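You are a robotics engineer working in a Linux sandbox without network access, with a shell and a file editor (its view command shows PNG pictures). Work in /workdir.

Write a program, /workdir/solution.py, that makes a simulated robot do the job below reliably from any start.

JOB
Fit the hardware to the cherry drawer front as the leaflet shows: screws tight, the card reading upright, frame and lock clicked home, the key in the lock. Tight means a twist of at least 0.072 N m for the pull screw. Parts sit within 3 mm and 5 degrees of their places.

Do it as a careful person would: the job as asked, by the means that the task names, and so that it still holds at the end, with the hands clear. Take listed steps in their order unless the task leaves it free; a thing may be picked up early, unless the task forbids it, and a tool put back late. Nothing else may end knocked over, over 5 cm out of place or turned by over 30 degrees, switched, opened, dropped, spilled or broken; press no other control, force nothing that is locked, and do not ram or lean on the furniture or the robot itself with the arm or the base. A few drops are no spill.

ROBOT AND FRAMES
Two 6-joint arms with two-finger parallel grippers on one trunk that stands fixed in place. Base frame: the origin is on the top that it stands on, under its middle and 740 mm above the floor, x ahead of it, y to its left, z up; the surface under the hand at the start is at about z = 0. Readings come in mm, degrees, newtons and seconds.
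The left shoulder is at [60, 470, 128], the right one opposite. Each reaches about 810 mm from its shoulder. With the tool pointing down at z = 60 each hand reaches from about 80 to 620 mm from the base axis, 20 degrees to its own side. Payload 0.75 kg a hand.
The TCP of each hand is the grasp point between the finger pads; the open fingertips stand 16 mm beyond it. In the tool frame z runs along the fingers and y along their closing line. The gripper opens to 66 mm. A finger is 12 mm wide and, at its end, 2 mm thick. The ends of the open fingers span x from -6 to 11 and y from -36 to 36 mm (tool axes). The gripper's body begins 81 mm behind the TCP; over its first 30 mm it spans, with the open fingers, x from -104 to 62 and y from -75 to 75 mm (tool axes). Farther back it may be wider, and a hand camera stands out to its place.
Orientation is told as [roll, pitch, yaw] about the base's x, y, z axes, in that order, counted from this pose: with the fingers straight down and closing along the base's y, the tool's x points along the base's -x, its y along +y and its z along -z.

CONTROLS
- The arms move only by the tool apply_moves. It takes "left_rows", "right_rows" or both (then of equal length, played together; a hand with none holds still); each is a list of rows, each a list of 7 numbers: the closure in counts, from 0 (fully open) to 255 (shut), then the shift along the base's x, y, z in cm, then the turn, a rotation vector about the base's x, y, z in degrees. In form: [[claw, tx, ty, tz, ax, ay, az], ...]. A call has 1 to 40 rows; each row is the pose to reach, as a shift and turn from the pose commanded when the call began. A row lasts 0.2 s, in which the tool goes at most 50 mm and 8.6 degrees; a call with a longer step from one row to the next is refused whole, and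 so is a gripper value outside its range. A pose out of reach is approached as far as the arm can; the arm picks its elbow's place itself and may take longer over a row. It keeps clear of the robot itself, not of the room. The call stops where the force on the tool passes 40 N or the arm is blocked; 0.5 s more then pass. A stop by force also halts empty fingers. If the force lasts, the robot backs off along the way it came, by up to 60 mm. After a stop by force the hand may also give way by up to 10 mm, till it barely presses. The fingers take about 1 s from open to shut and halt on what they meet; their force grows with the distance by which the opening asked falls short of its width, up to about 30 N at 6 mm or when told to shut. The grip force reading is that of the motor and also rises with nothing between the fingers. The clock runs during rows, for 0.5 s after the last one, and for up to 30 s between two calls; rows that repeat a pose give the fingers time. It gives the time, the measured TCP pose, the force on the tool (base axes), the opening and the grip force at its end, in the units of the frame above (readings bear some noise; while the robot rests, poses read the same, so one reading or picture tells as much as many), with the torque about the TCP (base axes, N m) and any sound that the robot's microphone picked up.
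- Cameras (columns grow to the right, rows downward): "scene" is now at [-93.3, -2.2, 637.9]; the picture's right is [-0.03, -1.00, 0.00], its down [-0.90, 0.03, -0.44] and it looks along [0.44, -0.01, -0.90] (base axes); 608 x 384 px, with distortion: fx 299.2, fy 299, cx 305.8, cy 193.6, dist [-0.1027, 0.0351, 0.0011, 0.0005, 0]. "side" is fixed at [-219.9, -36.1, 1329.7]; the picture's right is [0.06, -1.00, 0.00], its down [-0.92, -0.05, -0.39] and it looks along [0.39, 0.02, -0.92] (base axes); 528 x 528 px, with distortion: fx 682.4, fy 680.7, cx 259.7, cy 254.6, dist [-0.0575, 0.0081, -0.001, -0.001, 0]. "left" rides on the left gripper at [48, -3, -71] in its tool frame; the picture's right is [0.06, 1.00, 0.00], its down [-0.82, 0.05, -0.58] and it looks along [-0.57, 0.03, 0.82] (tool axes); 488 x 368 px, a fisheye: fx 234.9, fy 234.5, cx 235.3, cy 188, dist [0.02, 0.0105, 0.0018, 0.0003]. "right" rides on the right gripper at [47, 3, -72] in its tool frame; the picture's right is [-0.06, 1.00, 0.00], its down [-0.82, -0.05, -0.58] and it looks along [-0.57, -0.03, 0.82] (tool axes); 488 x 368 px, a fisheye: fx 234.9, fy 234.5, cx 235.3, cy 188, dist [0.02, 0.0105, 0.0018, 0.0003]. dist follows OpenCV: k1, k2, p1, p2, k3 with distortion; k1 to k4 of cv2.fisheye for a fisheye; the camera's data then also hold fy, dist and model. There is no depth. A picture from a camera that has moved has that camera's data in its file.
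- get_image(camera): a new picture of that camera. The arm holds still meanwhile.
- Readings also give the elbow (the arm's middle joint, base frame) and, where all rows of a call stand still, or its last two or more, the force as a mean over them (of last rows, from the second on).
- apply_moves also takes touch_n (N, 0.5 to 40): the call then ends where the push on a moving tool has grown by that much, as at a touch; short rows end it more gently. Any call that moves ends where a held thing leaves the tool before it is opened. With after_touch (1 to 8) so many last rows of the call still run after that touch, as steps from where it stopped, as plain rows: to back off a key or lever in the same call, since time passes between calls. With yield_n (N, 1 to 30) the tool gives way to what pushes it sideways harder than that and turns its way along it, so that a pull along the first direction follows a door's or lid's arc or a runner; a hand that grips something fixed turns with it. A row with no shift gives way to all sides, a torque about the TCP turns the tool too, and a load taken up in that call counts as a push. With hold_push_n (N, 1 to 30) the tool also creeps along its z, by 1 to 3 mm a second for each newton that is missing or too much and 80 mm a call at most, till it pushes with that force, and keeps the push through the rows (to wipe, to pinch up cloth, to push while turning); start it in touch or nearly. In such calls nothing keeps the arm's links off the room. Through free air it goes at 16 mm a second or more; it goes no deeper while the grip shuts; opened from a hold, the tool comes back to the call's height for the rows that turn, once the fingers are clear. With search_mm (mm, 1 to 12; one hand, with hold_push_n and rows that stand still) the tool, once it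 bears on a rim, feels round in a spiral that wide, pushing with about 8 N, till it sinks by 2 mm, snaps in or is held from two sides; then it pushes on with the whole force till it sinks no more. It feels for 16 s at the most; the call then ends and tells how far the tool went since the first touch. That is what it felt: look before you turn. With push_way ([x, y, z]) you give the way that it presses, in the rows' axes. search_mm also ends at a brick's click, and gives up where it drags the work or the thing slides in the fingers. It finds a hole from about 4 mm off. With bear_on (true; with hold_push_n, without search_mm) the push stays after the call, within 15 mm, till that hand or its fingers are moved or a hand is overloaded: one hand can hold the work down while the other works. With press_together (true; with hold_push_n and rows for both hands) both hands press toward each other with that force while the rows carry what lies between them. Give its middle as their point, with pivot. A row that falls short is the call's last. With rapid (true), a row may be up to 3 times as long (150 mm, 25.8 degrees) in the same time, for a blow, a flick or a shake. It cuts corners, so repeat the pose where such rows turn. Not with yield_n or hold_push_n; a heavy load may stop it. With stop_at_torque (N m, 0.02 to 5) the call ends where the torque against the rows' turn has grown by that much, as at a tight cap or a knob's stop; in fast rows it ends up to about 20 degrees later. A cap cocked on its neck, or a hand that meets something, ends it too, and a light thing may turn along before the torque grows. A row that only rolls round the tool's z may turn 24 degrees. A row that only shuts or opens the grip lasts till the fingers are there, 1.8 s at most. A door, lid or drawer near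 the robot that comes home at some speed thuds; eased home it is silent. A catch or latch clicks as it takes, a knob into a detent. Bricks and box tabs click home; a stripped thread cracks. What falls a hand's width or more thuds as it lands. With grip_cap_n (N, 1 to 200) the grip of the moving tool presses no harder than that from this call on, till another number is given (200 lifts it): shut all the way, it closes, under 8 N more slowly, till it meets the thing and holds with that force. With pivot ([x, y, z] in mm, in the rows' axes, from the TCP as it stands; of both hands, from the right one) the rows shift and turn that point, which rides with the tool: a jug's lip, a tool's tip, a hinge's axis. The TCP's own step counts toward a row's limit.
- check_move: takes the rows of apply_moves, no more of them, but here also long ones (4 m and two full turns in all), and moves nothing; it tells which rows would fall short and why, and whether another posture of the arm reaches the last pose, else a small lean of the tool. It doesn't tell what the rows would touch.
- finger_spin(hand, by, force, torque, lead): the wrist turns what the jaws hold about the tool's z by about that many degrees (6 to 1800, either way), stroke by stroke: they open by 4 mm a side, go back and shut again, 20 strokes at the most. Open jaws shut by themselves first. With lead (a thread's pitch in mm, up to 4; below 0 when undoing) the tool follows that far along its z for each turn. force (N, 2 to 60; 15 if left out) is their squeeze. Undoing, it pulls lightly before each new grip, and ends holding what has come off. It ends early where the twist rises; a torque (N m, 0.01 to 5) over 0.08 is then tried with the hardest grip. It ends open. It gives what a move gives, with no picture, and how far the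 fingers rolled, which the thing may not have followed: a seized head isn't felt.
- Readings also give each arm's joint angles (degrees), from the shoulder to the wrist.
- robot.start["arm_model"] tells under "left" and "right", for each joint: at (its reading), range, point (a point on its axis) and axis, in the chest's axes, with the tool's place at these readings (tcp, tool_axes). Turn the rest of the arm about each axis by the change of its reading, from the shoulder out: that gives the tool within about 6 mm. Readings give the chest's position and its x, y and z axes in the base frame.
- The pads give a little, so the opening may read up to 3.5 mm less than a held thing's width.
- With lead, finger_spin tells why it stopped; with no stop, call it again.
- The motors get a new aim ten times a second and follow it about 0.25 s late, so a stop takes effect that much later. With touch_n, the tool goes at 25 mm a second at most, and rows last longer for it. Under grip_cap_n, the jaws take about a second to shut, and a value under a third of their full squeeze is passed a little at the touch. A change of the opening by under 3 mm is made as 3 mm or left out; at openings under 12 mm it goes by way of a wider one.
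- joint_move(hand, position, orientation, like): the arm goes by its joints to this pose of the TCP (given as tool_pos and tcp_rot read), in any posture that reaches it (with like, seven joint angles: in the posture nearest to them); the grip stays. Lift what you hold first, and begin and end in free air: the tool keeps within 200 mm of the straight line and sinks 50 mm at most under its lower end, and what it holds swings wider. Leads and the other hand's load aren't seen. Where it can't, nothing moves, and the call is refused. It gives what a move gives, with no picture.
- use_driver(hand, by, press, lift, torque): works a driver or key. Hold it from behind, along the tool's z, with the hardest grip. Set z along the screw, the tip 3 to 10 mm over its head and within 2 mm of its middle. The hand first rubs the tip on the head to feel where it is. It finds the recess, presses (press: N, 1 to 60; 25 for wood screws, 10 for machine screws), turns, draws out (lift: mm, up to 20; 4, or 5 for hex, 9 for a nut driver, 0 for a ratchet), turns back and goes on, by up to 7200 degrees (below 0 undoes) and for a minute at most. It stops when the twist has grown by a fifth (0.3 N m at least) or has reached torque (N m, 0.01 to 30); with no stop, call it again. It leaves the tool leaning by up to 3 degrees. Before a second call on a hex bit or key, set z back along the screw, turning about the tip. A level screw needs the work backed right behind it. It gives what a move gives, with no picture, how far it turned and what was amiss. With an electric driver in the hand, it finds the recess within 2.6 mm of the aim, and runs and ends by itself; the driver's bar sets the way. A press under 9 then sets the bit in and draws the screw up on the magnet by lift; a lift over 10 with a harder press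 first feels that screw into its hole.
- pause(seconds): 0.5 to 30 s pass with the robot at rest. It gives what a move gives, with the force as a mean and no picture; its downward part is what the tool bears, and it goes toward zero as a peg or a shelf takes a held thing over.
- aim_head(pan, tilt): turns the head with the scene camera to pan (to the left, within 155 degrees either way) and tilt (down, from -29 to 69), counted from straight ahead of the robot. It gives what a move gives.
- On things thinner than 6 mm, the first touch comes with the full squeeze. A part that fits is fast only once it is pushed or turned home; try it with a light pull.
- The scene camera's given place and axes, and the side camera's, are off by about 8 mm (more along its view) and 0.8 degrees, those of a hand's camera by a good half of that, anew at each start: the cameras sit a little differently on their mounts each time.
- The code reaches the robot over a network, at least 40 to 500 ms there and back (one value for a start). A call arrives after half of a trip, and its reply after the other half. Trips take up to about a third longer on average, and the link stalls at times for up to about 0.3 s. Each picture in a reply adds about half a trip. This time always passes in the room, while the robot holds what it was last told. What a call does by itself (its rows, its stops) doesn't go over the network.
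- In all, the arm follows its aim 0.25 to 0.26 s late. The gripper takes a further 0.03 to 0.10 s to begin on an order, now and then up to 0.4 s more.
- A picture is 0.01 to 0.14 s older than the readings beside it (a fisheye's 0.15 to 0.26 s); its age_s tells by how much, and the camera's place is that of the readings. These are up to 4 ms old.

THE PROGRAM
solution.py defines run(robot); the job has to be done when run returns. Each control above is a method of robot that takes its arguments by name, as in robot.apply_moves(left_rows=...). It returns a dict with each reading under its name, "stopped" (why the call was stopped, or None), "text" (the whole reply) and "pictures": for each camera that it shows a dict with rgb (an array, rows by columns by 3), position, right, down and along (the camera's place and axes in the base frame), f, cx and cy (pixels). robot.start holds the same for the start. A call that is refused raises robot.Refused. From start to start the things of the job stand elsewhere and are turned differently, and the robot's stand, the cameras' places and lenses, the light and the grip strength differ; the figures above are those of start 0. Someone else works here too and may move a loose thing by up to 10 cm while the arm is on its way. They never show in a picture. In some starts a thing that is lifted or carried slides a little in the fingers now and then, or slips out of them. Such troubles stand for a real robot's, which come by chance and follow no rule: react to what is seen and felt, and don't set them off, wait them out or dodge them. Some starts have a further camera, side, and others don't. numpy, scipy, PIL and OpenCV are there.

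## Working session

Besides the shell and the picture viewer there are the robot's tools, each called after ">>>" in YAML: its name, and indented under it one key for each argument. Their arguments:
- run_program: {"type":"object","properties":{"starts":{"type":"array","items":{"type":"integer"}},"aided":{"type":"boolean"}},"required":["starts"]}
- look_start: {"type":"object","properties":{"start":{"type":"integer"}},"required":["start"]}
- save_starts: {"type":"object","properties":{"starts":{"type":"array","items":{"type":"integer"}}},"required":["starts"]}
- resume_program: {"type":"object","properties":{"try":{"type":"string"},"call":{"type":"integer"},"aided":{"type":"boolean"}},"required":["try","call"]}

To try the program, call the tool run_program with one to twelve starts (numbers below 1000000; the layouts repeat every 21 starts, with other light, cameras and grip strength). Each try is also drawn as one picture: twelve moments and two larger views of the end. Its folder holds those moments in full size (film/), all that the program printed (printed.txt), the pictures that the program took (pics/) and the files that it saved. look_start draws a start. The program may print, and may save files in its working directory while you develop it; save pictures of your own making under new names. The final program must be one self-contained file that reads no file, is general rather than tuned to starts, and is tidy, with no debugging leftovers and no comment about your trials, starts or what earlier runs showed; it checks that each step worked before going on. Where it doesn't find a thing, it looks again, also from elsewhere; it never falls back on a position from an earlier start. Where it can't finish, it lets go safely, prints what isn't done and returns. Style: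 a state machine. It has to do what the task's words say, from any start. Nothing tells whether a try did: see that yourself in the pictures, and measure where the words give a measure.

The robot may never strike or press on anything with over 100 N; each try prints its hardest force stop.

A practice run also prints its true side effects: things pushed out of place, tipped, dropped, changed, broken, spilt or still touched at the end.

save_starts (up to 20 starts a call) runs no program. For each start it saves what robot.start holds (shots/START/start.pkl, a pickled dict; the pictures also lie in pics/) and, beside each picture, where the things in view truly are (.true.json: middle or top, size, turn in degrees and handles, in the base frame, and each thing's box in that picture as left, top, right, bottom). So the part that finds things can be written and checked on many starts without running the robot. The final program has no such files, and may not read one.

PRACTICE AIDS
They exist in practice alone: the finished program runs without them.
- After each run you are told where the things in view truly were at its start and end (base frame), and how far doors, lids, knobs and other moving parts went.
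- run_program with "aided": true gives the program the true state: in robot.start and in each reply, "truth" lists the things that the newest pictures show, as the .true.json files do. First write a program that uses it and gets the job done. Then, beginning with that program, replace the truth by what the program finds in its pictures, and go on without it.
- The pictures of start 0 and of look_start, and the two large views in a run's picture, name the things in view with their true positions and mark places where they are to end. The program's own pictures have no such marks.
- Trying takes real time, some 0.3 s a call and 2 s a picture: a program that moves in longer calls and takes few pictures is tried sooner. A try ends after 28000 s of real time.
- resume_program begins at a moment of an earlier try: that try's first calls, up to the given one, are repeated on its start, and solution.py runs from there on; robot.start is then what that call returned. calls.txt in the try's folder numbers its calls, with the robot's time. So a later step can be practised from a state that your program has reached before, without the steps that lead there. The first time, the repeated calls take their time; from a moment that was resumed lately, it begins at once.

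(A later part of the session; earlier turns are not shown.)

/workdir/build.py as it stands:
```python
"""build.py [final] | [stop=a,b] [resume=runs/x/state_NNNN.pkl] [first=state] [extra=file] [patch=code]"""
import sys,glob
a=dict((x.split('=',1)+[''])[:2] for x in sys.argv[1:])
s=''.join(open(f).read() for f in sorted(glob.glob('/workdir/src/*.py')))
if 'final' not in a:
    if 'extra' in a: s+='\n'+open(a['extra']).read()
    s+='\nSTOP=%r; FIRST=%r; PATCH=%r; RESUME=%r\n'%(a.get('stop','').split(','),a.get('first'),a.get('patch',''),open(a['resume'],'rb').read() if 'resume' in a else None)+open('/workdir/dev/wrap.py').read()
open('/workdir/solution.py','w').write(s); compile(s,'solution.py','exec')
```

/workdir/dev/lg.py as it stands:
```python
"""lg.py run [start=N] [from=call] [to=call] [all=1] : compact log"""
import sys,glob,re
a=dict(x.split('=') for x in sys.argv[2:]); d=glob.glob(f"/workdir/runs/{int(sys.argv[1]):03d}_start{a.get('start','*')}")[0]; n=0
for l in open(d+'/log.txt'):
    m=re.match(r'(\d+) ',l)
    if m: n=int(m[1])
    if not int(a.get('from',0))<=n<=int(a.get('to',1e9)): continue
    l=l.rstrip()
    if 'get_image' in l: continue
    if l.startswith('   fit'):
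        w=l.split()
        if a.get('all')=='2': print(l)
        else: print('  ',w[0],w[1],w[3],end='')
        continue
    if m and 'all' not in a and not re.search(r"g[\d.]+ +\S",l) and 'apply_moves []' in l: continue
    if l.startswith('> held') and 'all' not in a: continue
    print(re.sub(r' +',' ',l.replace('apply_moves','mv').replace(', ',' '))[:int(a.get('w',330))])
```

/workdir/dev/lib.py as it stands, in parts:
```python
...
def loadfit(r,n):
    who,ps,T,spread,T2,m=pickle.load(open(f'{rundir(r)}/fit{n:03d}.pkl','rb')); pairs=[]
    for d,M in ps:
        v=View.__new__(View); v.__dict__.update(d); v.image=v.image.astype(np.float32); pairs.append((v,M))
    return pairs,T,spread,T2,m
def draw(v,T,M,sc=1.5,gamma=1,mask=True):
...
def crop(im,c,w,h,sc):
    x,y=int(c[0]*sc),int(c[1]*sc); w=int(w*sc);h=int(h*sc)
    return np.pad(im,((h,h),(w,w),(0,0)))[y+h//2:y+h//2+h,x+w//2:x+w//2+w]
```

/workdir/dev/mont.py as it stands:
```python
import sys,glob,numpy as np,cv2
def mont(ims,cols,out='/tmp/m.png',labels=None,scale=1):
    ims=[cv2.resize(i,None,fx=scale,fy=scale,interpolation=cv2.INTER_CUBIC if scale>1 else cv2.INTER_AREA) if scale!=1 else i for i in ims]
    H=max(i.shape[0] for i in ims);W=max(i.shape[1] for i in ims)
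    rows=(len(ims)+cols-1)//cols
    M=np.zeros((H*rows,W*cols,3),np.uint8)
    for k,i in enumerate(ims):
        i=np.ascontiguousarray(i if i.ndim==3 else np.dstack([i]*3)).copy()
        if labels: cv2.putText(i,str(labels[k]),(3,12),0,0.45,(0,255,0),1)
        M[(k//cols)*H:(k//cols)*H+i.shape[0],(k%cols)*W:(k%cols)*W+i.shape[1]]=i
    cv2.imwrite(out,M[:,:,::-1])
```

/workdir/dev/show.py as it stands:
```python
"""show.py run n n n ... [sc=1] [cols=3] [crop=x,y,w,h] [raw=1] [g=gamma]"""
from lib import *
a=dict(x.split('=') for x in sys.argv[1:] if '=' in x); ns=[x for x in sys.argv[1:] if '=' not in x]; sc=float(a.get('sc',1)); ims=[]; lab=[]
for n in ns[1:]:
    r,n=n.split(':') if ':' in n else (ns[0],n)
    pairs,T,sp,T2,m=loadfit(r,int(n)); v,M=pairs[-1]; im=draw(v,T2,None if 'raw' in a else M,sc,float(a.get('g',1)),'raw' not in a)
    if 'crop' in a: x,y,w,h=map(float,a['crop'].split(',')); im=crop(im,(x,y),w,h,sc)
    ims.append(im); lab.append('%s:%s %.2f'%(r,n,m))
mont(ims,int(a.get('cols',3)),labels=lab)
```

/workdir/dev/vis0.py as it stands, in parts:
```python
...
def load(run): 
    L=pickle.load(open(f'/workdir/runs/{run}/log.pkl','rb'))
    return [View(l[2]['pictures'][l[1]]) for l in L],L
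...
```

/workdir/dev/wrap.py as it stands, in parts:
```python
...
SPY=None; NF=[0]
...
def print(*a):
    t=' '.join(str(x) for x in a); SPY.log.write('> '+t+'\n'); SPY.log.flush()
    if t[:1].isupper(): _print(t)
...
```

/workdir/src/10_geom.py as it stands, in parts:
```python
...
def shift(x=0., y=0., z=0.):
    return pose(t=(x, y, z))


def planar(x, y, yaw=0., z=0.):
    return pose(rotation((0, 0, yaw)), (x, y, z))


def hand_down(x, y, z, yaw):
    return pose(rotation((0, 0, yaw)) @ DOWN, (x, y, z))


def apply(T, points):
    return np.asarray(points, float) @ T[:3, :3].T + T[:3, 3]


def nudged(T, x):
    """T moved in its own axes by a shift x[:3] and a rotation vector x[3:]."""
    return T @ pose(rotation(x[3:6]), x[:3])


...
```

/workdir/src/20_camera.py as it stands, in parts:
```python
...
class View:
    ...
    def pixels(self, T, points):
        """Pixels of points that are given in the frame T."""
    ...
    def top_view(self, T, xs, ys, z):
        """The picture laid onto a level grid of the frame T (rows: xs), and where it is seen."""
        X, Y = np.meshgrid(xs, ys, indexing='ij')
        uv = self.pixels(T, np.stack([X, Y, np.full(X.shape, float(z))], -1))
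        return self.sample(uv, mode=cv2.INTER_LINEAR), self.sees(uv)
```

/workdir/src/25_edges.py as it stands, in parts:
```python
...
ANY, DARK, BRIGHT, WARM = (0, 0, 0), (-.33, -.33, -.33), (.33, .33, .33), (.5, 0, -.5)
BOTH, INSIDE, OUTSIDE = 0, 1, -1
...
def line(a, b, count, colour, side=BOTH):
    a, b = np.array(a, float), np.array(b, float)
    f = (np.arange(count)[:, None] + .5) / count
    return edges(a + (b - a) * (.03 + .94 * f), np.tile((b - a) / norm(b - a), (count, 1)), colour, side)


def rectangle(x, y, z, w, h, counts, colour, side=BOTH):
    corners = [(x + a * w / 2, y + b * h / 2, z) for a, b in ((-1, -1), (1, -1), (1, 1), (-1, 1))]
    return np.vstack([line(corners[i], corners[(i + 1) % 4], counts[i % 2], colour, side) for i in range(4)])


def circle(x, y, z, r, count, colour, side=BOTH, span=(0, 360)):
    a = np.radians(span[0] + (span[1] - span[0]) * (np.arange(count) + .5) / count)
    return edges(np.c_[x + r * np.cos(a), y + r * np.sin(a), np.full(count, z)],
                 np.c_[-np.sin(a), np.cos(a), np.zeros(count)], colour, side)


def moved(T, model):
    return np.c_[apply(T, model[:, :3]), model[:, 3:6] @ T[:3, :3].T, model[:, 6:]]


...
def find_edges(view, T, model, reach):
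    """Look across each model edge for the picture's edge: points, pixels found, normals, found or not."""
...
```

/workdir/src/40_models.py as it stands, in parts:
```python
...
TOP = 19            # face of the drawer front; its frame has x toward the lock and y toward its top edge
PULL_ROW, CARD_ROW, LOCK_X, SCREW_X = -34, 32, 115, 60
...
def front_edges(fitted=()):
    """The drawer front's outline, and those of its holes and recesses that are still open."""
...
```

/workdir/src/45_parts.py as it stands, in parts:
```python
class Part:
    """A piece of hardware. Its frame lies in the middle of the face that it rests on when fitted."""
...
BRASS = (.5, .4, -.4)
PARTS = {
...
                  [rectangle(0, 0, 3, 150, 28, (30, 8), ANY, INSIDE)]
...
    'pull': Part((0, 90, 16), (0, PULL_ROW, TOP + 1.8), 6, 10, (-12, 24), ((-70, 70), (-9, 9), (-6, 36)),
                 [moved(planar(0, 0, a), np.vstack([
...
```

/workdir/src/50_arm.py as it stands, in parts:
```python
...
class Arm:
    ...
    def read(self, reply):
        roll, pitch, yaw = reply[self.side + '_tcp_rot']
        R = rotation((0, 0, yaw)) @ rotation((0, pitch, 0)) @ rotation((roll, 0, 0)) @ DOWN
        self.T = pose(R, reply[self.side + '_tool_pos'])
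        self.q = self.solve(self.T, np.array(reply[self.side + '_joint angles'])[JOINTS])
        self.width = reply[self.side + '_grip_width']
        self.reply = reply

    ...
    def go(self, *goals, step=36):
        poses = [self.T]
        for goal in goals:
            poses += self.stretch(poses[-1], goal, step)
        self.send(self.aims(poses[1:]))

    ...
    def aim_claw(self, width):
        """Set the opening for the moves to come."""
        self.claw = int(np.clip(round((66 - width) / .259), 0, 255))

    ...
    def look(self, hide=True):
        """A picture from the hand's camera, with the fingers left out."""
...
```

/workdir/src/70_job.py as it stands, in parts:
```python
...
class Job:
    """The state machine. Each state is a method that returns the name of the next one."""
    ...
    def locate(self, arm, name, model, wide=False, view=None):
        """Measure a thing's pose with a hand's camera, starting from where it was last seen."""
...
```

>>> resume_program:
  try: "017_start0"
  call: 46

```text
start 0: the program crashed; ended at 135 s after 34 calls; force stops 0; side effects: none; picture: runs/021_start0/film.png
truly, at the start (base frame, mm): cherry drawer front middle [232.0, -15.0, 10.0], turned -83.0 degrees; pull backplate middle [387.0, 289.0, 26.0], turned -88.0 degrees; drawer pull middle [503.0, 293.0, 31.0], turned -88.0 degrees; label card middle [183.0, -358.0, 31.0], turned -52.0 degrees; lock ring middle [328.0, 288.0, 26.0], turned -88.0 degrees; drawer key middle [331.0, 228.0, 25.0], turned -88.0 degrees; pull screw middle [234.0, -257.0, 32.0], turned -78.0 degrees; pull screw middle [273.0, -249.0, 32.0], turned -78.0 degrees; card frame middle [448.0, 291.0, 16.0], turned -88.0 degrees; drawer lock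 middle [326.0, 348.0, 16.0], turned -88.0 degrees; hardware board middle [413.0, 290.0, 14.0], turned -88.0 degrees; electric cross screwdriver middle [382.0, -285.0, 159.0], turned -99.0 degrees; way bar (green end pushed in: it drives in; red: o middle [377.0, -284.0, 108.0], slid to 5.0 (shut -5.0, open 5.0); electric cross screwdriver shaft middle [383.0, -285.0, 55.0], turned to -0.0 degrees (shut 0.0, open 360.0); screw block middle [253.0, -253.0, 15.0], turned -78.0 degrees; cross screwdriver middle [370.0, -367.0, 101.0], turned -99.0 degrees
truly, at the end (base frame, mm): cherry drawer front middle [253.0, 3.0, 10.0], turned -5.0 degrees; pull backplate middle [250.0, -31.0, 21.0], turned -5.0 degrees; drawer pull middle [492.0, 219.0, 23.0], turned -87.0 degrees; label card middle [183.0, -358.0, 31.0], turned -52.0 degrees; lock ring middle [328.0, 288.0, 26.0], turned -88.0 degrees; drawer key middle [331.0, 228.0, 25.0], turned -88.0 degrees; pull screw middle [234.0, -257.0, 32.0], turned -78.0 degrees; pull screw middle [273.0, -249.0, 32.0], turned -78.0 degrees; card frame middle [448.0, 291.0, 16.0], turned -88.0 degrees; drawer lock middle [326.0, 348.0, 16.0], turned -88.0 degrees; hardware board middle [413.0, 290.0, 14.0], turned -88.0 degrees; cross screwdriver middle [370.0, -367.0, 101.0], turned -99.0 degrees; electric cross screwdriver middle [382.0, -285.0, 159.0], turned -99.0 degrees; drawer front leaflet middle [682.0, 98.0, 133.0], turned -86.0 degrees; way bar (green end pushed in: it drives in; red: o middle [377.0, -284.0, 108.0], slid to 5.0 (shut -5.0, open 5.0); card rest middle [183.0, -358.0, 15.0], turned -52.0 degrees
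truly, parts that move: way bar (green end pushed in: it drives in; red: o slides from -5 (shut) to 5 (open) mm: 5 at the start, 5 to 5 on the way, 5 at the end; electric cross screwdriver shaft turns from 0 (shut) to 360 (open) degrees: -0 at the start, -0 to -0 on the way, -0 at the end
Traceback (most recent call last):
  File "solution.py", line 878, in run
    j.run(FIRST or state)
    ~~~~~^^^^^^^^^^^^^^^^
  File "solution.py", line 817, in run
    state = self.step(state)
  File "solution.py", line 864, in _st
    return _step(j,state)
  File "solution.py", line 820, in step
    return getattr(self, state)()
           ~~~~~~~~~~~~~~~~~~~~^^
  File "solution.py", line 780, in carry
    arm.go(self.over_home(90))
    ~~~~~~^^^^^^^^^^^^^^^^^^^^
  File "solution.py", line 495, in go
    self.send(self.aims(poses[1:]))
    ~~~~~~~~~^^^^^^^^^^^^^^^^^^^^^^
  File "solution.py", line 499, in send
    raise Trouble(f'the {self.side} arm was stopped: {self.reply["stopped"]}')
<run_path>.Trouble: the left arm was stopped: stopped in row 8 (left hand): the held thing left the tool; the commanded pose is now the measured one
```

```bash
cd /workdir && python3 dev/lg.py 21
```

```text
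47 96.8 pause [('seconds' 0.5)]
48 97.9 pause [('seconds' 0.5)]
=== seat after call 48 t=97.9
   fit1 feel 1.00   fit2 locate 1.00> off [-1.17 1.09 9.62] [-0.32 0.03 -0.13]
   fit3 feel 0.97   fit4 locate 1.00> off [0.24 0.63 3.25] [0.39 0.03 0.13]
   fit5 feel 0.97   fit6 locate 1.00> off [-1.13 -0.08 1.16] [ 0.29 -0.05 0.09]
   fit7 feel 0.97   fit8 locate 1.00> off [-0.33 0.41 1.78] [0.49 0.02 0.16]
   fit9 feel 0.96   fit10 locate 1.00> off [-0.24 0.3 1.91] [ 0.48 -0.01 0.18]
   fit11 feel 1.00   fit12 locate 1.00> off [-0.2 0.13 0.44] [ 0.33 -0.29 -0. ]
   fit13 feel 0.96   fit14 locate 1.00> off [-0.2 0.13 -0.61] [-0.11 -0.79 0.02]
=== take after call 68 t=115.9
   fit15 locate 0.95   fit16 locate 0.83   fit17 locate 0.66   fit18 take 0.60> grasp [-11.42 0.35 40.31] [-0.13 0.15 0. ]
   fit19 feel 0.65=== carry after call 79 t=132.1
80 134.9 mv [] l [413.8 188.4 124.1] [1.5 1.6 -57.9] F[5.2 -5.8 3.2] w0.0 g23.6 stopped in row 8 (left hand): the held thing left the tool; the commanded pose is now the measured one ['stopped in row 8 (left hand): the held thing left the tool; the commanded pose is now the measured one']
```

```bash
cd /workdir && python3 dev/lg.py 21 from=72 all=1 w=150 | tail -12; python3 dev/show.py 21 13 17 19 cols=3 sc=1.3
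```

```text
   fit16 locate 0.8373 125.7 mv [] l [502.6 303.0 69.2] [0.9 0.8 -85.6] F[-2.2 0.6 -1.5] w28.1 g0.1
   fit17 locate 0.66   fit18 take 0.6075 127.7 mv [] l [504.2 301.3 55.4] [0.8 1.0 -86.2] F[4.0 -1.3 0.4] w28.1 g0.0
76 128.9 mv [] l [503.2 301.8 55.8] [0.5 1.2 -86.2] F[-2.1 1.1 -3.4] w28.1 g0.0
> grasp [-11.42 0.35 40.31] [-0.13 0.15 0. ]
77 130.3 mv [] l [503.5 301.4 55.9] [0.6 1.1 -86.2] F[8.4 -4.1 0.1] w10.4 g30.1
78 132.1 mv [] l [504.0 301.2 102.7] [0.3 1.2 -86.3] F[0.7 -0.9 -3.9] w10.4 g30.0
   fit19 feel 0.65> held [-12.96 -0.39 40.19] [ 0.29 -0.54 -0.36] 0.65
=== carry after call 79 t=132.1
80 134.9 mv [] l [413.8 188.4 124.1] [1.5 1.6 -57.9] F[5.2 -5.8 3.2] w0.0 g23.6 stopped in row 8 (left hand): the held thing left the tool; the comman
```

View /tmp/m.png

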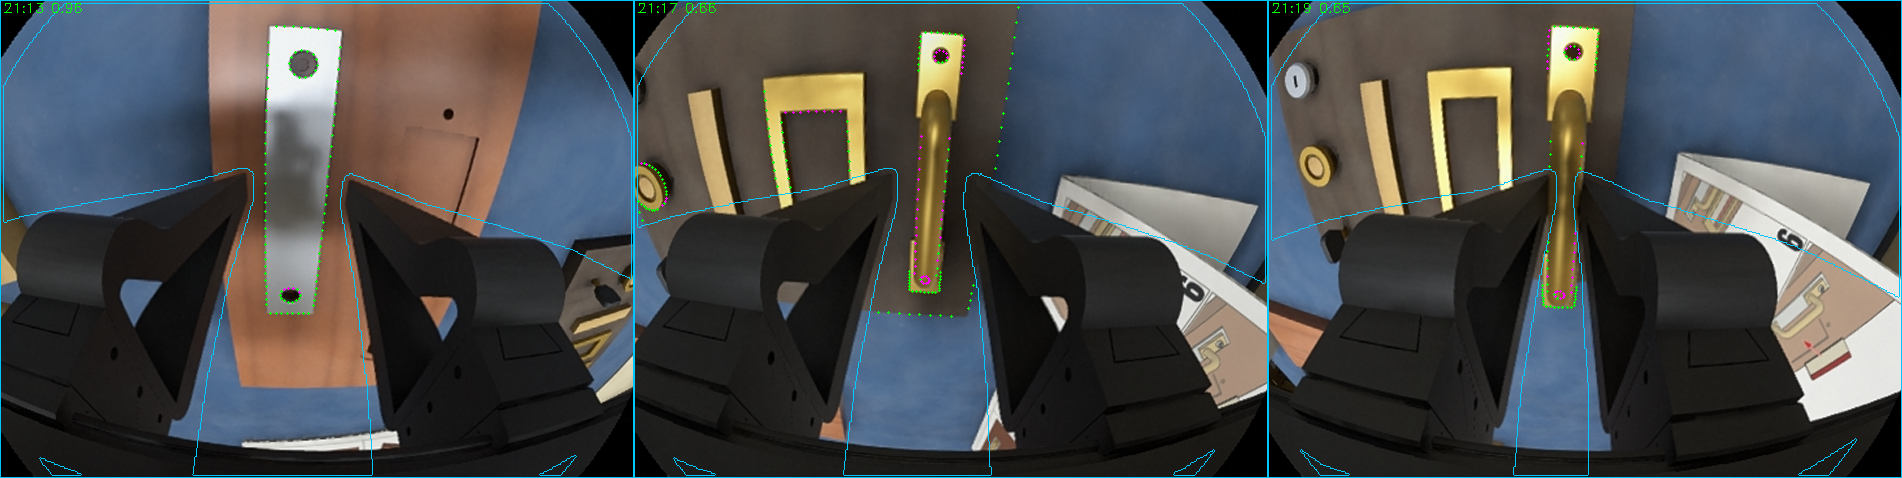

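```bash
cd /workdir && ls runs/021_start0/film; cat runs/021_start0/calls.txt | tail -3; python3 -c "
from PIL import Image; print(Image.open('runs/021_start0/film.png').size)"
```

```text
00_95s.png
01_101s.png
02_101s.png
03_108s.png
04_114s.png
05_114s.png
06_121s.png
07_121s.png
08_128s.png
09_135s.png
10_135s.png
11_135s.png
78 132.1 s apply_moves
79 132.2 s get_image
80 134.9 s apply_moves
(1280, 1000)
```

View /workdir/runs/021_start0/film.png

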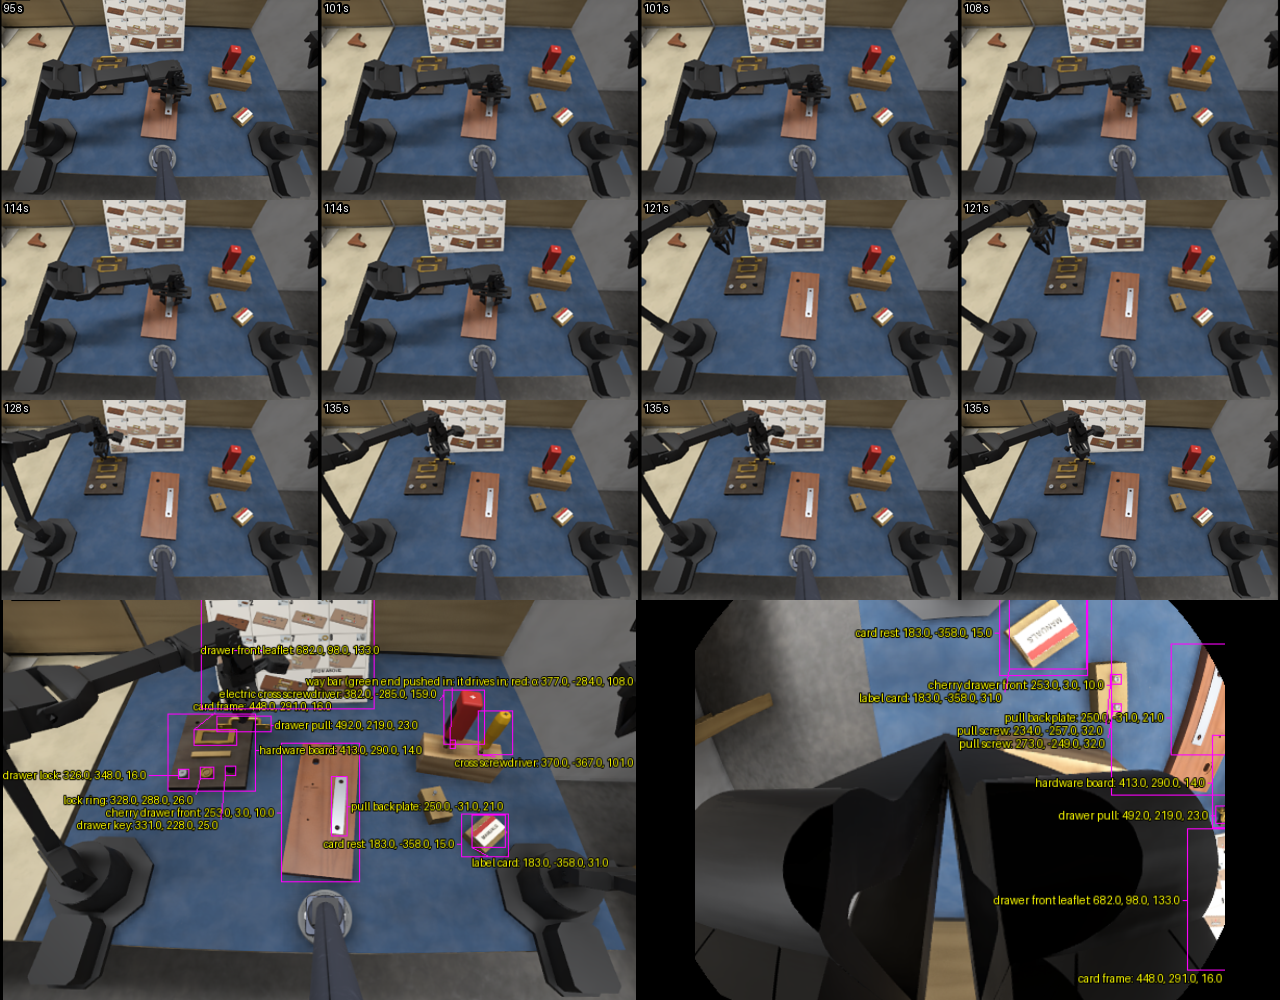

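```bash
cd /workdir && python3 - <<'E'
import json,glob
seen=set()
for f in glob.glob('shots/0/pics/*.true.json'):
    for t in json.load(open(f))['things']:
        if t['name'] in seen: continue
        seen.add(t['name']); print({k:v for k,v in t.items() if k not in('box',)})
E
python3 - <<'E'
import sys; sys.path.insert(0,'/workdir/dev')
from lib import *
ims=[]
for n,c in ((17,(240,75)),(17,(222,265)),(17,(140,100))):
    pairs,T,sp,T2,m=loadfit(21,n); v,M=pairs[-1]
    im=draw(v,T2,M,5,mask=False)
    ims+= [crop(im,c,100,110,5)]
mont(ims,3)
E
```

```text
{'name': 'cherry drawer front', 'centre': [232.0, -15.0, 10.0], 'size': [340.0, 144.0, 19.0], 'yaw': -83.0, 'tilt': 0, 'foot_top_z': [0.0, 19.0]}
{'name': 'pull backplate', 'centre': [387.0, 289.0, 26.0], 'size': [150.0, 28.0, 3.0], 'yaw': -88.0, 'tilt': 0, 'foot_top_z': [24.0, 27.0]}
{'name': 'drawer pull', 'centre': [503.0, 293.0, 31.0], 'size': [140.0, 18.0, 41.0], 'yaw': -88.0, 'tilt': 0, 'foot_top_z': [10.0, 52.0]}
{'name': 'label card', 'centre': [183.0, -358.0, 31.0], 'size': [76.0, 38.0, 2.0], 'yaw': -52.0, 'tilt': 0, 'foot_top_z': [30.0, 32.0]}
{'name': 'lock ring', 'centre': [328.0, 288.0, 26.0], 'size': [30.0, 30.0, 4.0], 'yaw': -88.0, 'tilt': 0, 'foot_top_z': [24.0, 28.0]}
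{'name': 'drawer key', 'centre': [331.0, 228.0, 25.0], 'size': [24.0, 6.0, 44.0], 'yaw': -88.0, 'tilt': 3, 'foot_top_z': [3.0, 47.0]}
{'name': 'pull screw', 'centre': [234.0, -257.0, 32.0], 'size': [9.0, 9.0, 22.0], 'yaw': -78.0, 'tilt': 0, 'foot_top_z': [21.0, 43.0]}
{'name': 'card frame', 'centre': [448.0, 291.0, 16.0], 'size': [104.0, 48.0, 13.0], 'yaw': -88.0, 'tilt': 0, 'foot_top_z': [9.0, 22.0]}
{'name': 'drawer lock', 'centre': [326.0, 348.0, 16.0], 'size': [24.0, 24.0, 24.0], 'yaw': -88.0, 'tilt': 0, 'foot_top_z': [4.0, 28.0]}
{'name': 'hardware board', 'centre': [413.0, 290.0, 14.0], 'size': [190.0, 240.0, 27.0], 'yaw': -88.0, 'tilt': 0, 'foot_top_z': [0.0, 27.0]}
{'name': 'electric cross screwdriver', 'centre': [382.0, -285.0, 159.0], 'size': [42.0, 42.0, 134.0], 'yaw': -99.0, 'tilt': 0, 'foot_top_z': [92.0, 226.0]}
{'name': 'way bar (green end pushed in: it drives in; red: o', 'centre': [377.0, -284.0, 108.0], 'moves': 'slides', 'axis': [-0.99, 0.16, -0.01], 'now': 5.0, 'shut_open': [-5.0, 5.0]}
{'name': 'electric cross screwdriver shaft', 'centre': [383.0, -285.0, 55.0], 'moves': 'turns', 'axis': [-0.01, 0.0, 1.0], 'pivot': [383.0, -285.0, 6.0], 'now': -0.0, 'shut_open': [0.0, 360.0]}
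{'name': 'screw block', 'centre': [253.0, -253.0, 15.0], 'size': [50.0, 80.0, 30.0], 'yaw': -78.0, 'tilt': 0, 'foot_top_z': [0.0, 30.0]}
{'name': 'cross screwdriver', 'centre': [370.0, -367.0, 101.0], 'size': [32.0, 28.0, 190.0], 'yaw': -99.0, 'tilt': 1, 'foot_top_z': [6.0, 196.0]}
```

View /tmp/m.png

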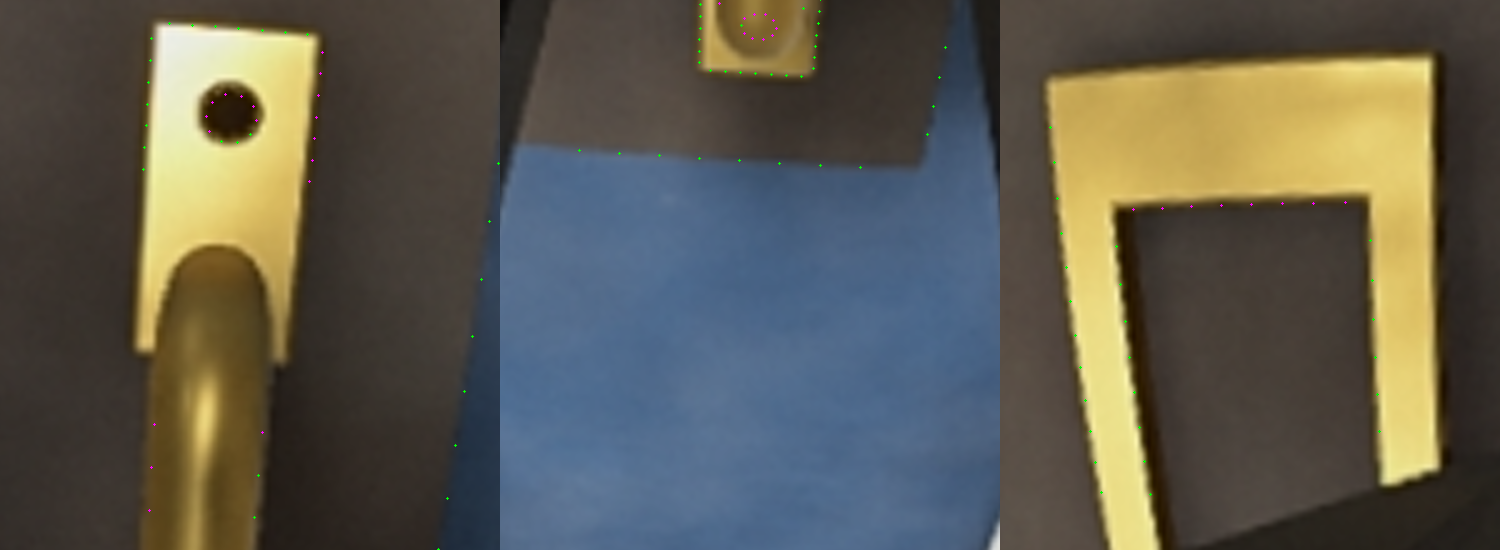

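```bash
cd /workdir && python3 - <<'E'
import sys; sys.path.insert(0,'/workdir/dev')
from lib import *
ims=[]
for r,n in ((14,3),(14,4),(21,14)):
    pairs,T,sp,T2,m=loadfit(r,n); v,M=pairs[-1]
    print((inv(T2)@v.T)[:3,3])
    im,_=v.top_view(T2,np.arange(-100,140,.25),np.arange(-60,60,.25),19)
    ims.append(np.clip(im,0,255).astype(np.uint8)[::-1,::-1])
mont(ims,3)
E
```

```text
[-88.06 -26.41 239.33]
[ 97.07  36.21 217.53]
[-60.94 -38.24 147.97]
```

View /tmp/m.png

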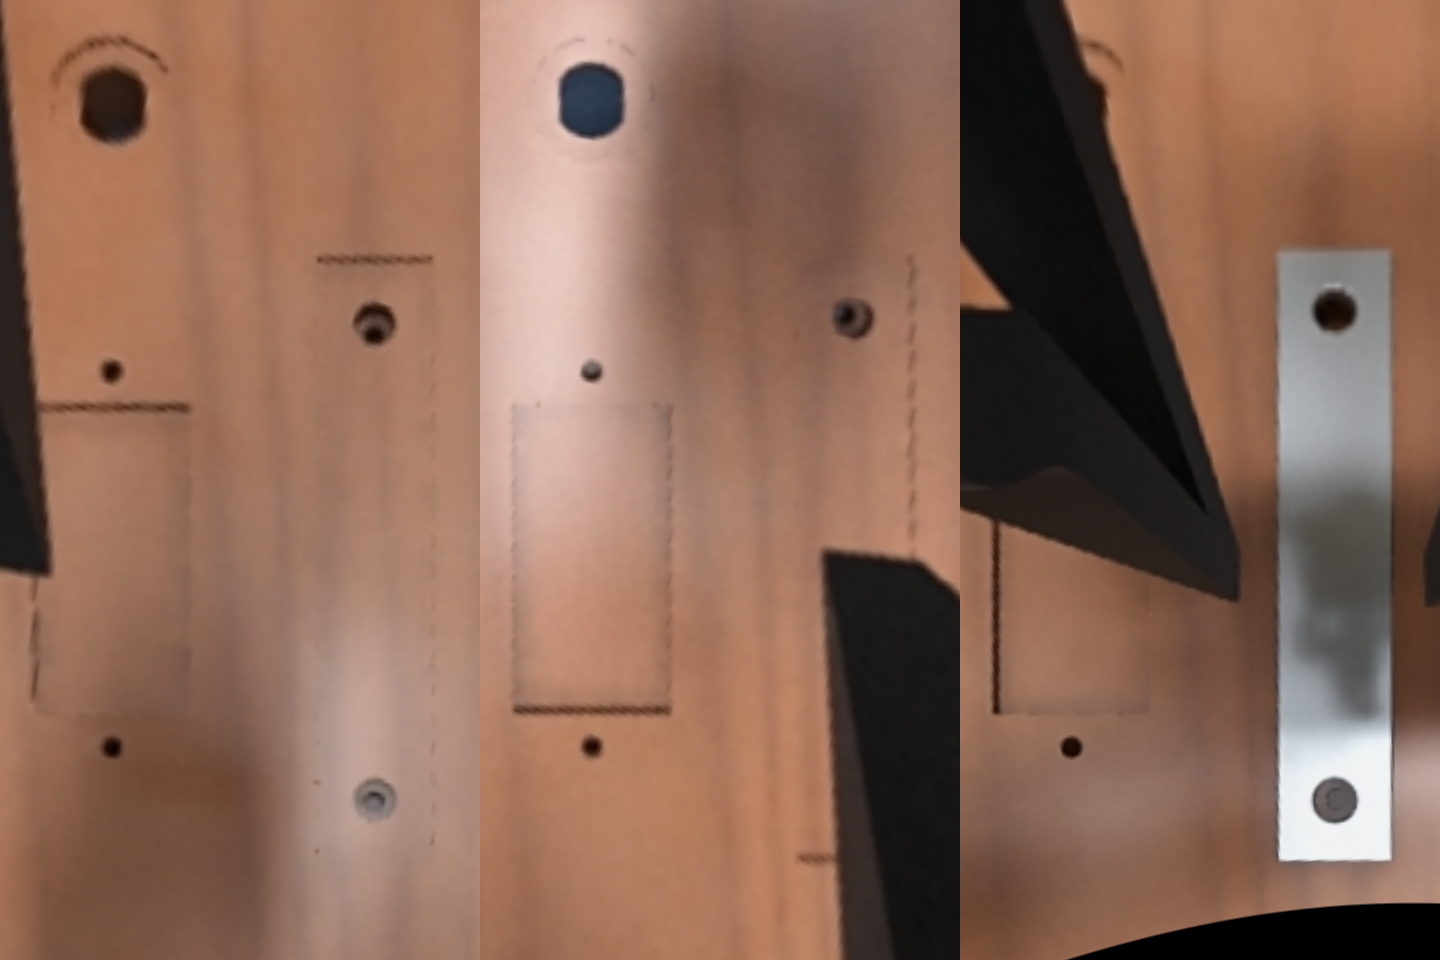

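```bash
cd /workdir && cat >> dev/lib.py <<'E'
from scipy.optimize import least_squares
def dims(views,make,p0,sd=1.5,spread=(3,3,3,1,1,1),verbose=True):
    """views: [(view,T)], make(p,i)->edge model; joint fit of named dims and poses"""
    names=list(p0); p=np.array([p0[k] for k in names],float); n=len(p); x=np.r_[p,np.zeros(6*len(views))]
    D=lambda x:dict(zip(names,x[:n]))
    for reach in(4,3,2,1.5,1.5):
        obs=[]
        for i,(v,T) in enumerate(views):
            M=make(D(x),i); Ti=nudged(T,x[n+6*i:n+6*i+6]); P,uv,nr,ok=find_edges(v,Ti,M,reach)
            idx=np.array([np.argmin(norm(M[:,:3]-q,axis=1)) for q in P[ok]],int); obs.append((idx,uv[ok],nr[ok]))
        def res(x):
            r=[((v.pixels(nudged(T,x[n+6*i:n+6*i+6]),make(D(x),i)[idx,:3])-uv)*nr).sum(1) for i,((v,T),(idx,uv,nr)) in enumerate(zip(views,obs))]
            return np.r_[np.concatenate(r),.3*(x[:n]-p)/sd,.3*x[n:]/np.tile(spread,len(views))]
        s=least_squares(res,x,loss='cauchy',f_scale=.4); x=s.x
    e=np.sqrt(np.diag(inv(s.jac.T@s.jac)))*.3
    if verbose: print({k:'%.2f±%.2f'%(a,b) for k,a,b in zip(names,x,e)},'med',np.median(abs(s.fun)).round(2))
    return D(x),[nudged(T,x[n+6*i:n+6*i+6]) for i,(v,T) in enumerate(views)]
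E
python3 - <<'E'
import sys; sys.path.insert(0,'/workdir/dev')
from lib import *
V=[]
for r,n in((21,15),(21,16),(21,17),(17,1),(17,2),(17,3)):
    pairs,T,sp,T2,m=loadfit(r,n); V.append((pairs[-1][0],T2))
def make(p,i):
    pull=[moved(planar(0,0,a),np.vstack([line((p['L'],-p['w'],p['fz']),(p['L'],p['w'],p['fz']),7,BRASS,INSIDE),circle(p['hx'],0,p['fz'],p['hr'],12,np.negative(BRASS),BOTH)[:12*(a==180)],
       line((52,-p['w'],p['fz']),(70,-p['w'],p['fz']),7,BRASS,INSIDE),line((70,p['w'],p['fz']),(52,p['w'],p['fz']),7,BRASS,INSIDE),line((-36,-p['br'],p['bz']),(36,-p['br'],p['bz']),16,BRASS)])) for a in(0,180)]
    fr=[rectangle(0,0,p['frz'],p['fw'],p['fh'],(22,12),BRASS,INSIDE),rectangle(0,0,p['frz'],p['ww'],p['wh'],(14,8),np.negative(BRASS),OUTSIDE)]
    return np.vstack([rectangle(0,0,16,190,240,(26,32),(.4,0,-.6),INSIDE),moved(shift(p['px'],p['py'],16),np.vstack(pull)),moved(shift(p['fx'],p['fy'],19),np.vstack(fr))]
       +[moved(PARTS[k].rest,PARTS[k].edges) for k in(['ring','lock']+['plate']*(i>2))])
p,Ts=dims(V,make,dict(L=70,w=9,fz=3.4,hx=60.5,hr=3.3,br=5.5,bz=30,frz=3,fw=103.5,fh=48,ww=71,wh=32.5,px=0,py=90,fx=0,fy=35))
mont([draw(v,T,make(p,i),1.3,mask=False) for i,((v,_),T) in enumerate(zip(V,Ts))][:3],3)
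E
```

```text
{'L': '69.55±0.09', 'w': '8.52±0.03', 'fz': '4.06±0.12', 'hx': '60.00±0.10', 'hr': '3.02±0.05', 'br': '5.57±0.03', 'bz': '30.55±0.15', 'frz': '3.00±0.15', 'fw': '103.36±1.01', 'fh': '47.63±0.13', 'ww': '70.95±1.01', 'wh': '32.41±0.12', 'px': '-0.03±0.09', 'py': '89.96±0.06', 'fx': '-0.19±0.51', 'fy': '35.01±0.05'} med 0.14
```

View /tmp/m.png

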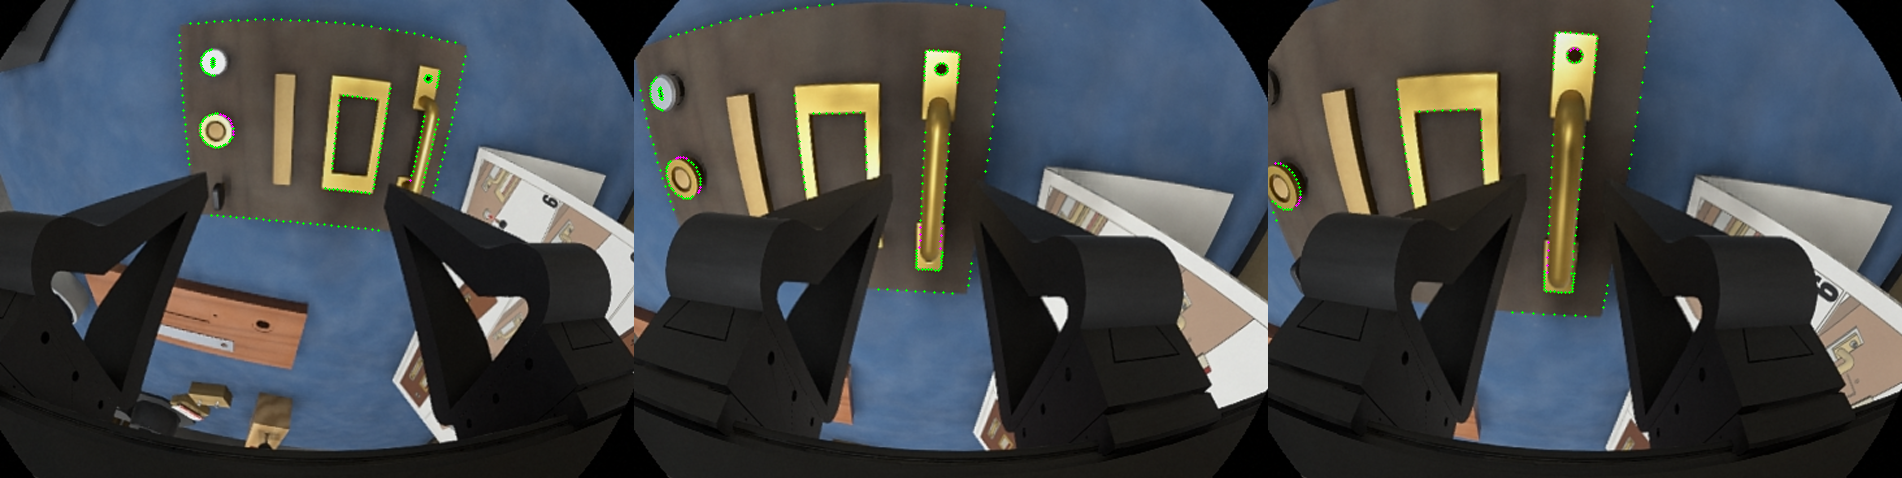

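```bash
cd /workdir && python3 - <<'E'
p='src/45_parts.py'; s=open(p).read()
a=s.index("BRASS = "); b=s.index("    'ring'")
s=s[:a]+'''BRASS, NOT_BRASS = (.5, .4, -.4), (-.5, -.4, .4)
PARTS = {
    'plate': Part((0, -26, 24), (0, PULL_ROW, TOP - 1.2), 1.2, 28, (-16, 0), ((-75, 75), (-14, 14), (0, 3)),
                  [rectangle(0, 0, 3, 150, 28, (30, 8), ANY, INSIDE)]
                  + [circle(s * SCREW_X, 0, 3, 5.6, 14, ANY) for s in (-1, 1)]),
    'pull': Part((0, 90, 16), (0, PULL_ROW, TOP + 1.8), 6, 11, (-8, 22), ((-70, 70), (-9, 9), (-6, 36)),
                 [circle(-SCREW_X, 0, 4, 3, 12, ANY)]
                 + [line((s * 69.5, -s * 8.5, 4), (s * 69.5, s * 8.5, 4), 8, ANY, INSIDE) for s in (-1, 1)]
                 + [line(*((-69.5, s * 8.5, 4), (-42, s * 8.5, 4))[::-s], 10, ANY, INSIDE) for s in (-1, 1)]
                 + [line(*((60, s * 8.5, 4), (69.5, s * 8.5, 4))[::-s], 4, ANY, INSIDE) for s in (-1, 1)]
                 + [line((s * 32, s * 5.5, 30.5), (-s * 32, s * 5.5, 30.5), 14, ANY) for s in (-1, 1)]),
    'frame': Part((0, 35, 19), (0, CARD_ROW, TOP), 10, 48, (0, -1), ((-52, 52), (-24, 24), (-10, 3)),
                  [rectangle(0, 0, 3, 103.4, 47.6, (22, 12), ANY, INSIDE),
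                   rectangle(0, 0, 3, 71, 32.4, (14, 8), ANY, OUTSIDE)]),
'''+s[b:]
open(p,'w').write(s)
E
python3 build.py resume=runs/021_start0/state_0068.pkl
```

```text
(no output)
```

>>> resume_program:
  try: "021_start0"
  call: 68

```text
start 0: the program ran to its end; ended at 162 s after 39 calls; force stops 0; side effects: none; picture: runs/022_start0/film.png
truly, at the start (base frame, mm): cherry drawer front middle [232.0, -15.0, 10.0], turned -83.0 degrees; pull backplate middle [387.0, 289.0, 26.0], turned -88.0 degrees; drawer pull middle [503.0, 293.0, 31.0], turned -88.0 degrees; label card middle [183.0, -358.0, 31.0], turned -52.0 degrees; lock ring middle [328.0, 288.0, 26.0], turned -88.0 degrees; drawer key middle [331.0, 228.0, 25.0], turned -88.0 degrees; pull screw middle [234.0, -257.0, 32.0], turned -78.0 degrees; pull screw middle [273.0, -249.0, 32.0], turned -78.0 degrees; card frame middle [448.0, 291.0, 16.0], turned -88.0 degrees; drawer lock middle [326.0, 348.0, 16.0], turned -88.0 degrees; hardware board middle [413.0, 290.0, 14.0], turned -88.0 degrees; electric cross screwdriver middle [382.0, -285.0, 159.0], turned -99.0 degrees; way bar (green end pushed in: it drives in; red: o middle [377.0, -284.0, 108.0], slid to 5.0 (shut -5.0, open 5.0); electric cross screwdriver shaft middle [383.0, -285.0, 55.0], turned to -0.0 degrees (shut 0.0, open 360.0); screw block middle [253.0, -253.0, 15.0], turned -78.0 degrees; cross screwdriver middle [370.0, -367.0, 101.0], turned -99.0 degrees
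truly, at the end (base frame, mm): cherry drawer front middle [253.0, 3.0, 10.0], turned -5.0 degrees; pull backplate middle [250.0, -31.0, 21.0], turned -5.0 degrees; drawer pull middle [250.0, -31.0, 37.0], turned -5.0 degrees; label card middle [183.0, -358.0, 31.0], turned -52.0 degrees; lock ring middle [328.0, 288.0, 26.0], turned -88.0 degrees; drawer key middle [330.0, 228.0, 25.0], turned -88.0 degrees; pull screw middle [234.0, -257.0, 32.0], turned -78.0 degrees; pull screw middle [273.0, -249.0, 32.0], turned -78.0 degrees; card frame middle [448.0, 291.0, 16.0], turned -88.0 degrees; drawer lock middle [326.0, 348.0, 16.0], turned -88.0 degrees; screw block middle [253.0, -253.0, 15.0], turned -78.0 degrees; cross screwdriver middle [370.0, -367.0, 101.0], turned -99.0 degrees; electric cross screwdriver middle [382.0, -285.0, 159.0], turned -99.0 degrees; way bar (green end pushed in: it drives in; red: o middle [377.0, -284.0, 108.0], slid to 5.0 (shut -5.0, open 5.0); card rest middle [183.0, -358.0, 15.0], turned -52.0 degrees; tool block middle [376.0, -327.0, 35.0], turned -99.0 degrees
truly, parts that move: way bar (green end pushed in: it drives in; red: o slides from -5 (shut) to 5 (open) mm: 5 at the start, 5 to 5 on the way, 5 at the end; electric cross screwdriver shaft turns from 0 (shut) to 360 (open) degrees: -0 at the start, -0 to -0 on the way, -0 at the end
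```

```bash
cd /workdir && python3 dev/lg.py 22
```

```text
69 117.1 pause [('seconds' 0.5)]
70 118.2 pause [('seconds' 0.5)]
=== take after call 70 t=118.2
   fit1 locate 0.98   fit2 locate 0.96   fit3 locate 0.97   fit4 take 0.94> grasp [-8.82 0.39 38.2 ] [ 0.54 -0.26 -0. ]
   fit5 feel 0.90=== carry after call 85 t=139.4
   fit6 feel 0.91   fit7 locate 1.00> off [ 0.83 1.17 93.65] [ 3.77 0.58 -0. ]
   fit8 feel 0.91   fit9 locate 1.00> off [-0.65 1.88 22.8 ] [0.56 0.29 0.17]
=== seat after call 89 t=146.3
   fit10 feel 0.86   fit11 locate 1.00> off [ 0.45 3. 11.71] [ 1.26 -0.19 -0.17]
   fit12 feel 0.86   fit13 locate 1.00> off [-0.75 -0.83 7.81] [-0.51 0.45 0.16]
   fit14 feel 0.87   fit15 locate 1.00> off [-0.33 -0.38 7.42] [-0.62 0.51 0.16]
   fit16 feel 0.81   fit17 locate 1.00> off [-0.09 0.1 2.69] [-0.87 0.53 0.08]
   fit18 feel 0.90   fit19 locate 1.00> off [ 0. -0.03 2.24] [-0.72 -0.03 -0.17]
   fit20 feel 0.83   fit21 locate 1.00> off [-0.01 -0.16 2.18] [ 0.19 0.24 -0.25]
   fit22 feel 0.90   fit23 locate 1.00> off [-0.1 -0.66 2.47] [-0.76 -0.4 0.12]
real 43 s
```

```bash
cd /workdir && python3 - <<'E'
import json,glob
for f in glob.glob('shots/0/pics/*.true.json')[:1]:
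    d=json.load(open(f)); print({k:(v if k!='things' else len(v)) for k,v in d.items()})
E
cat > /tmp/x.py <<'E'
def probe(j):
    a=j.left
    a.look(); j.robot.get_image(camera='scene')
    for k in('pull backplate','drawer pull','cherry drawer front'): print({a:b for a,b in SPY.truth.get(k,{}).items() if a!='box'})
    F=j.places['front']
    for yaw,p in((-60,(-60,-34,19)),(-90,(-40,-10,19)),(-90,(40,-10,19))):
        a.go(shift(z=20)@a.T); a.aim_claw(66); a.go(hand_down(*apply(F,p)[:2],95,yaw)@shift(0)); j.locate(a,'front',front_edges(j.fitted))
    return 'done'
Job.probe=probe
E
tail -2 runs/022_start0/calls.txt; cp runs/022_start0/state_0089.pkl /tmp/s.pkl; python3 build.py resume=/tmp/s.pkl first=probe extra=/tmp/x.py "patch=j.fitted=['plate','pull']; j.left.claw=180"
```

```text
{'time_s': 0.0, 'things': 16}
106 161.7 s apply_moves
107 161.8 s get_image
```

>>> resume_program:
  try: "022_start0"
  call: 107
  aided: true

```text
start 0: the program ran to its end; ended at 177 s after 13 calls; force stops 0; side effects: none; picture: runs/023_start0/film.png
truly, at the start (base frame, mm): cherry drawer front middle [232.0, -15.0, 10.0], turned -83.0 degrees; pull backplate middle [387.0, 289.0, 26.0], turned -88.0 degrees; drawer pull middle [503.0, 293.0, 31.0], turned -88.0 degrees; label card middle [183.0, -358.0, 31.0], turned -52.0 degrees; lock ring middle [328.0, 288.0, 26.0], turned -88.0 degrees; drawer key middle [331.0, 228.0, 25.0], turned -88.0 degrees; pull screw middle [234.0, -257.0, 32.0], turned -78.0 degrees; pull screw middle [273.0, -249.0, 32.0], turned -78.0 degrees; card frame middle [448.0, 291.0, 16.0], turned -88.0 degrees; drawer lock middle [326.0, 348.0, 16.0], turned -88.0 degrees; hardware board middle [413.0, 290.0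, 14.0], turned -88.0 degrees; electric cross screwdriver middle [382.0, -285.0, 159.0], turned -99.0 degrees; way bar (green end pushed in: it drives in; red: o middle [377.0, -284.0, 108.0], slid to 5.0 (shut -5.0, open 5.0); electric cross screwdriver shaft middle [383.0, -285.0, 55.0], turned to -0.0 degrees (shut 0.0, open 360.0); screw block middle [253.0, -253.0, 15.0], turned -78.0 degrees; cross screwdriver middle [370.0, -367.0, 101.0], turned -99.0 degrees
truly, at the end (base frame, mm): cherry drawer front middle [253.0, 3.0, 10.0], turned -5.0 degrees; pull backplate middle [251.0, -31.0, 21.0], turned -5.0 degrees; drawer pull middle [250.0, -31.0, 37.0], turned -5.0 degrees; label card middle [183.0, -358.0, 31.0], turned -52.0 degrees; lock ring middle [328.0, 288.0, 26.0], turned -88.0 degrees; drawer key middle [330.0, 228.0, 25.0], turned -88.0 degrees; pull screw middle [234.0, -257.0, 32.0], turned -78.0 degrees; pull screw middle [273.0, -249.0, 32.0], turned -78.0 degrees; card frame middle [448.0, 291.0, 16.0], turned -88.0 degrees; drawer lock middle [326.0, 348.0, 16.0], turned -88.0 degrees; cross screwdriver middle [370.0, -367.0, 101.0], turned -99.0 degrees; screw block middle [253.0, -253.0, 15.0], turned -78.0 degrees; electric cross screwdriver middle [382.0, -285.0, 159.0], turned -99.0 degrees; way bar (green end pushed in: it drives in; red: o middle [377.0, -284.0, 108.0], slid to 5.0 (shut -5.0, open 5.0); electric cross screwdriver shaft middle [383.0, -285.0, 55.0], turned to -0.0 degrees (shut 0.0, open 360.0); card rest middle [183.0, -358.0, 15.0], turned -52.0 degrees
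truly, parts that move: way bar (green end pushed in: it drives in; red: o slides from -5 (shut) to 5 (open) mm: 5 at the start, 5 to 5 on the way, 5 at the end; electric cross screwdriver shaft turns from 0 (shut) to 360 (open) degrees: -0 at the start, -0 to -0 on the way, -0 at the end
```

```bash
cd /workdir && python3 dev/lg.py 23; python3 dev/show.py 23 2 3 raw=1 sc=2 cols=2
```

```text
90 163.1 pause [('seconds' 0.5)]
91 164.2 pause [('seconds' 0.5)]
=== probe after call 91 t=164.2
> {'name': 'pull backplate' 'centre': [251.0 -31.0 21.0] 'size': [150.0 28.0 3.0] 'yaw': -5.0 'tilt': 0 'foot_top_z': [19.0 22.0]}
> {'name': 'drawer pull' 'centre': [250.0 -31.0 37.0] 'size': [140.0 18.0 41.0] 'yaw': -5.0 'tilt': 0 'foot_top_z': [16.0 58.0]}
> {'name': 'cherry drawer front' 'centre': [253.0 3.0 10.0] 'size': [340.0 144.0 19.0] 'yaw': -5.0 'tilt': 0 'foot_top_z': [0.0 19.0]}
   fit1 locate 1.00   fit2 locate 0.98   fit3 locate 0.99real 15 s
```

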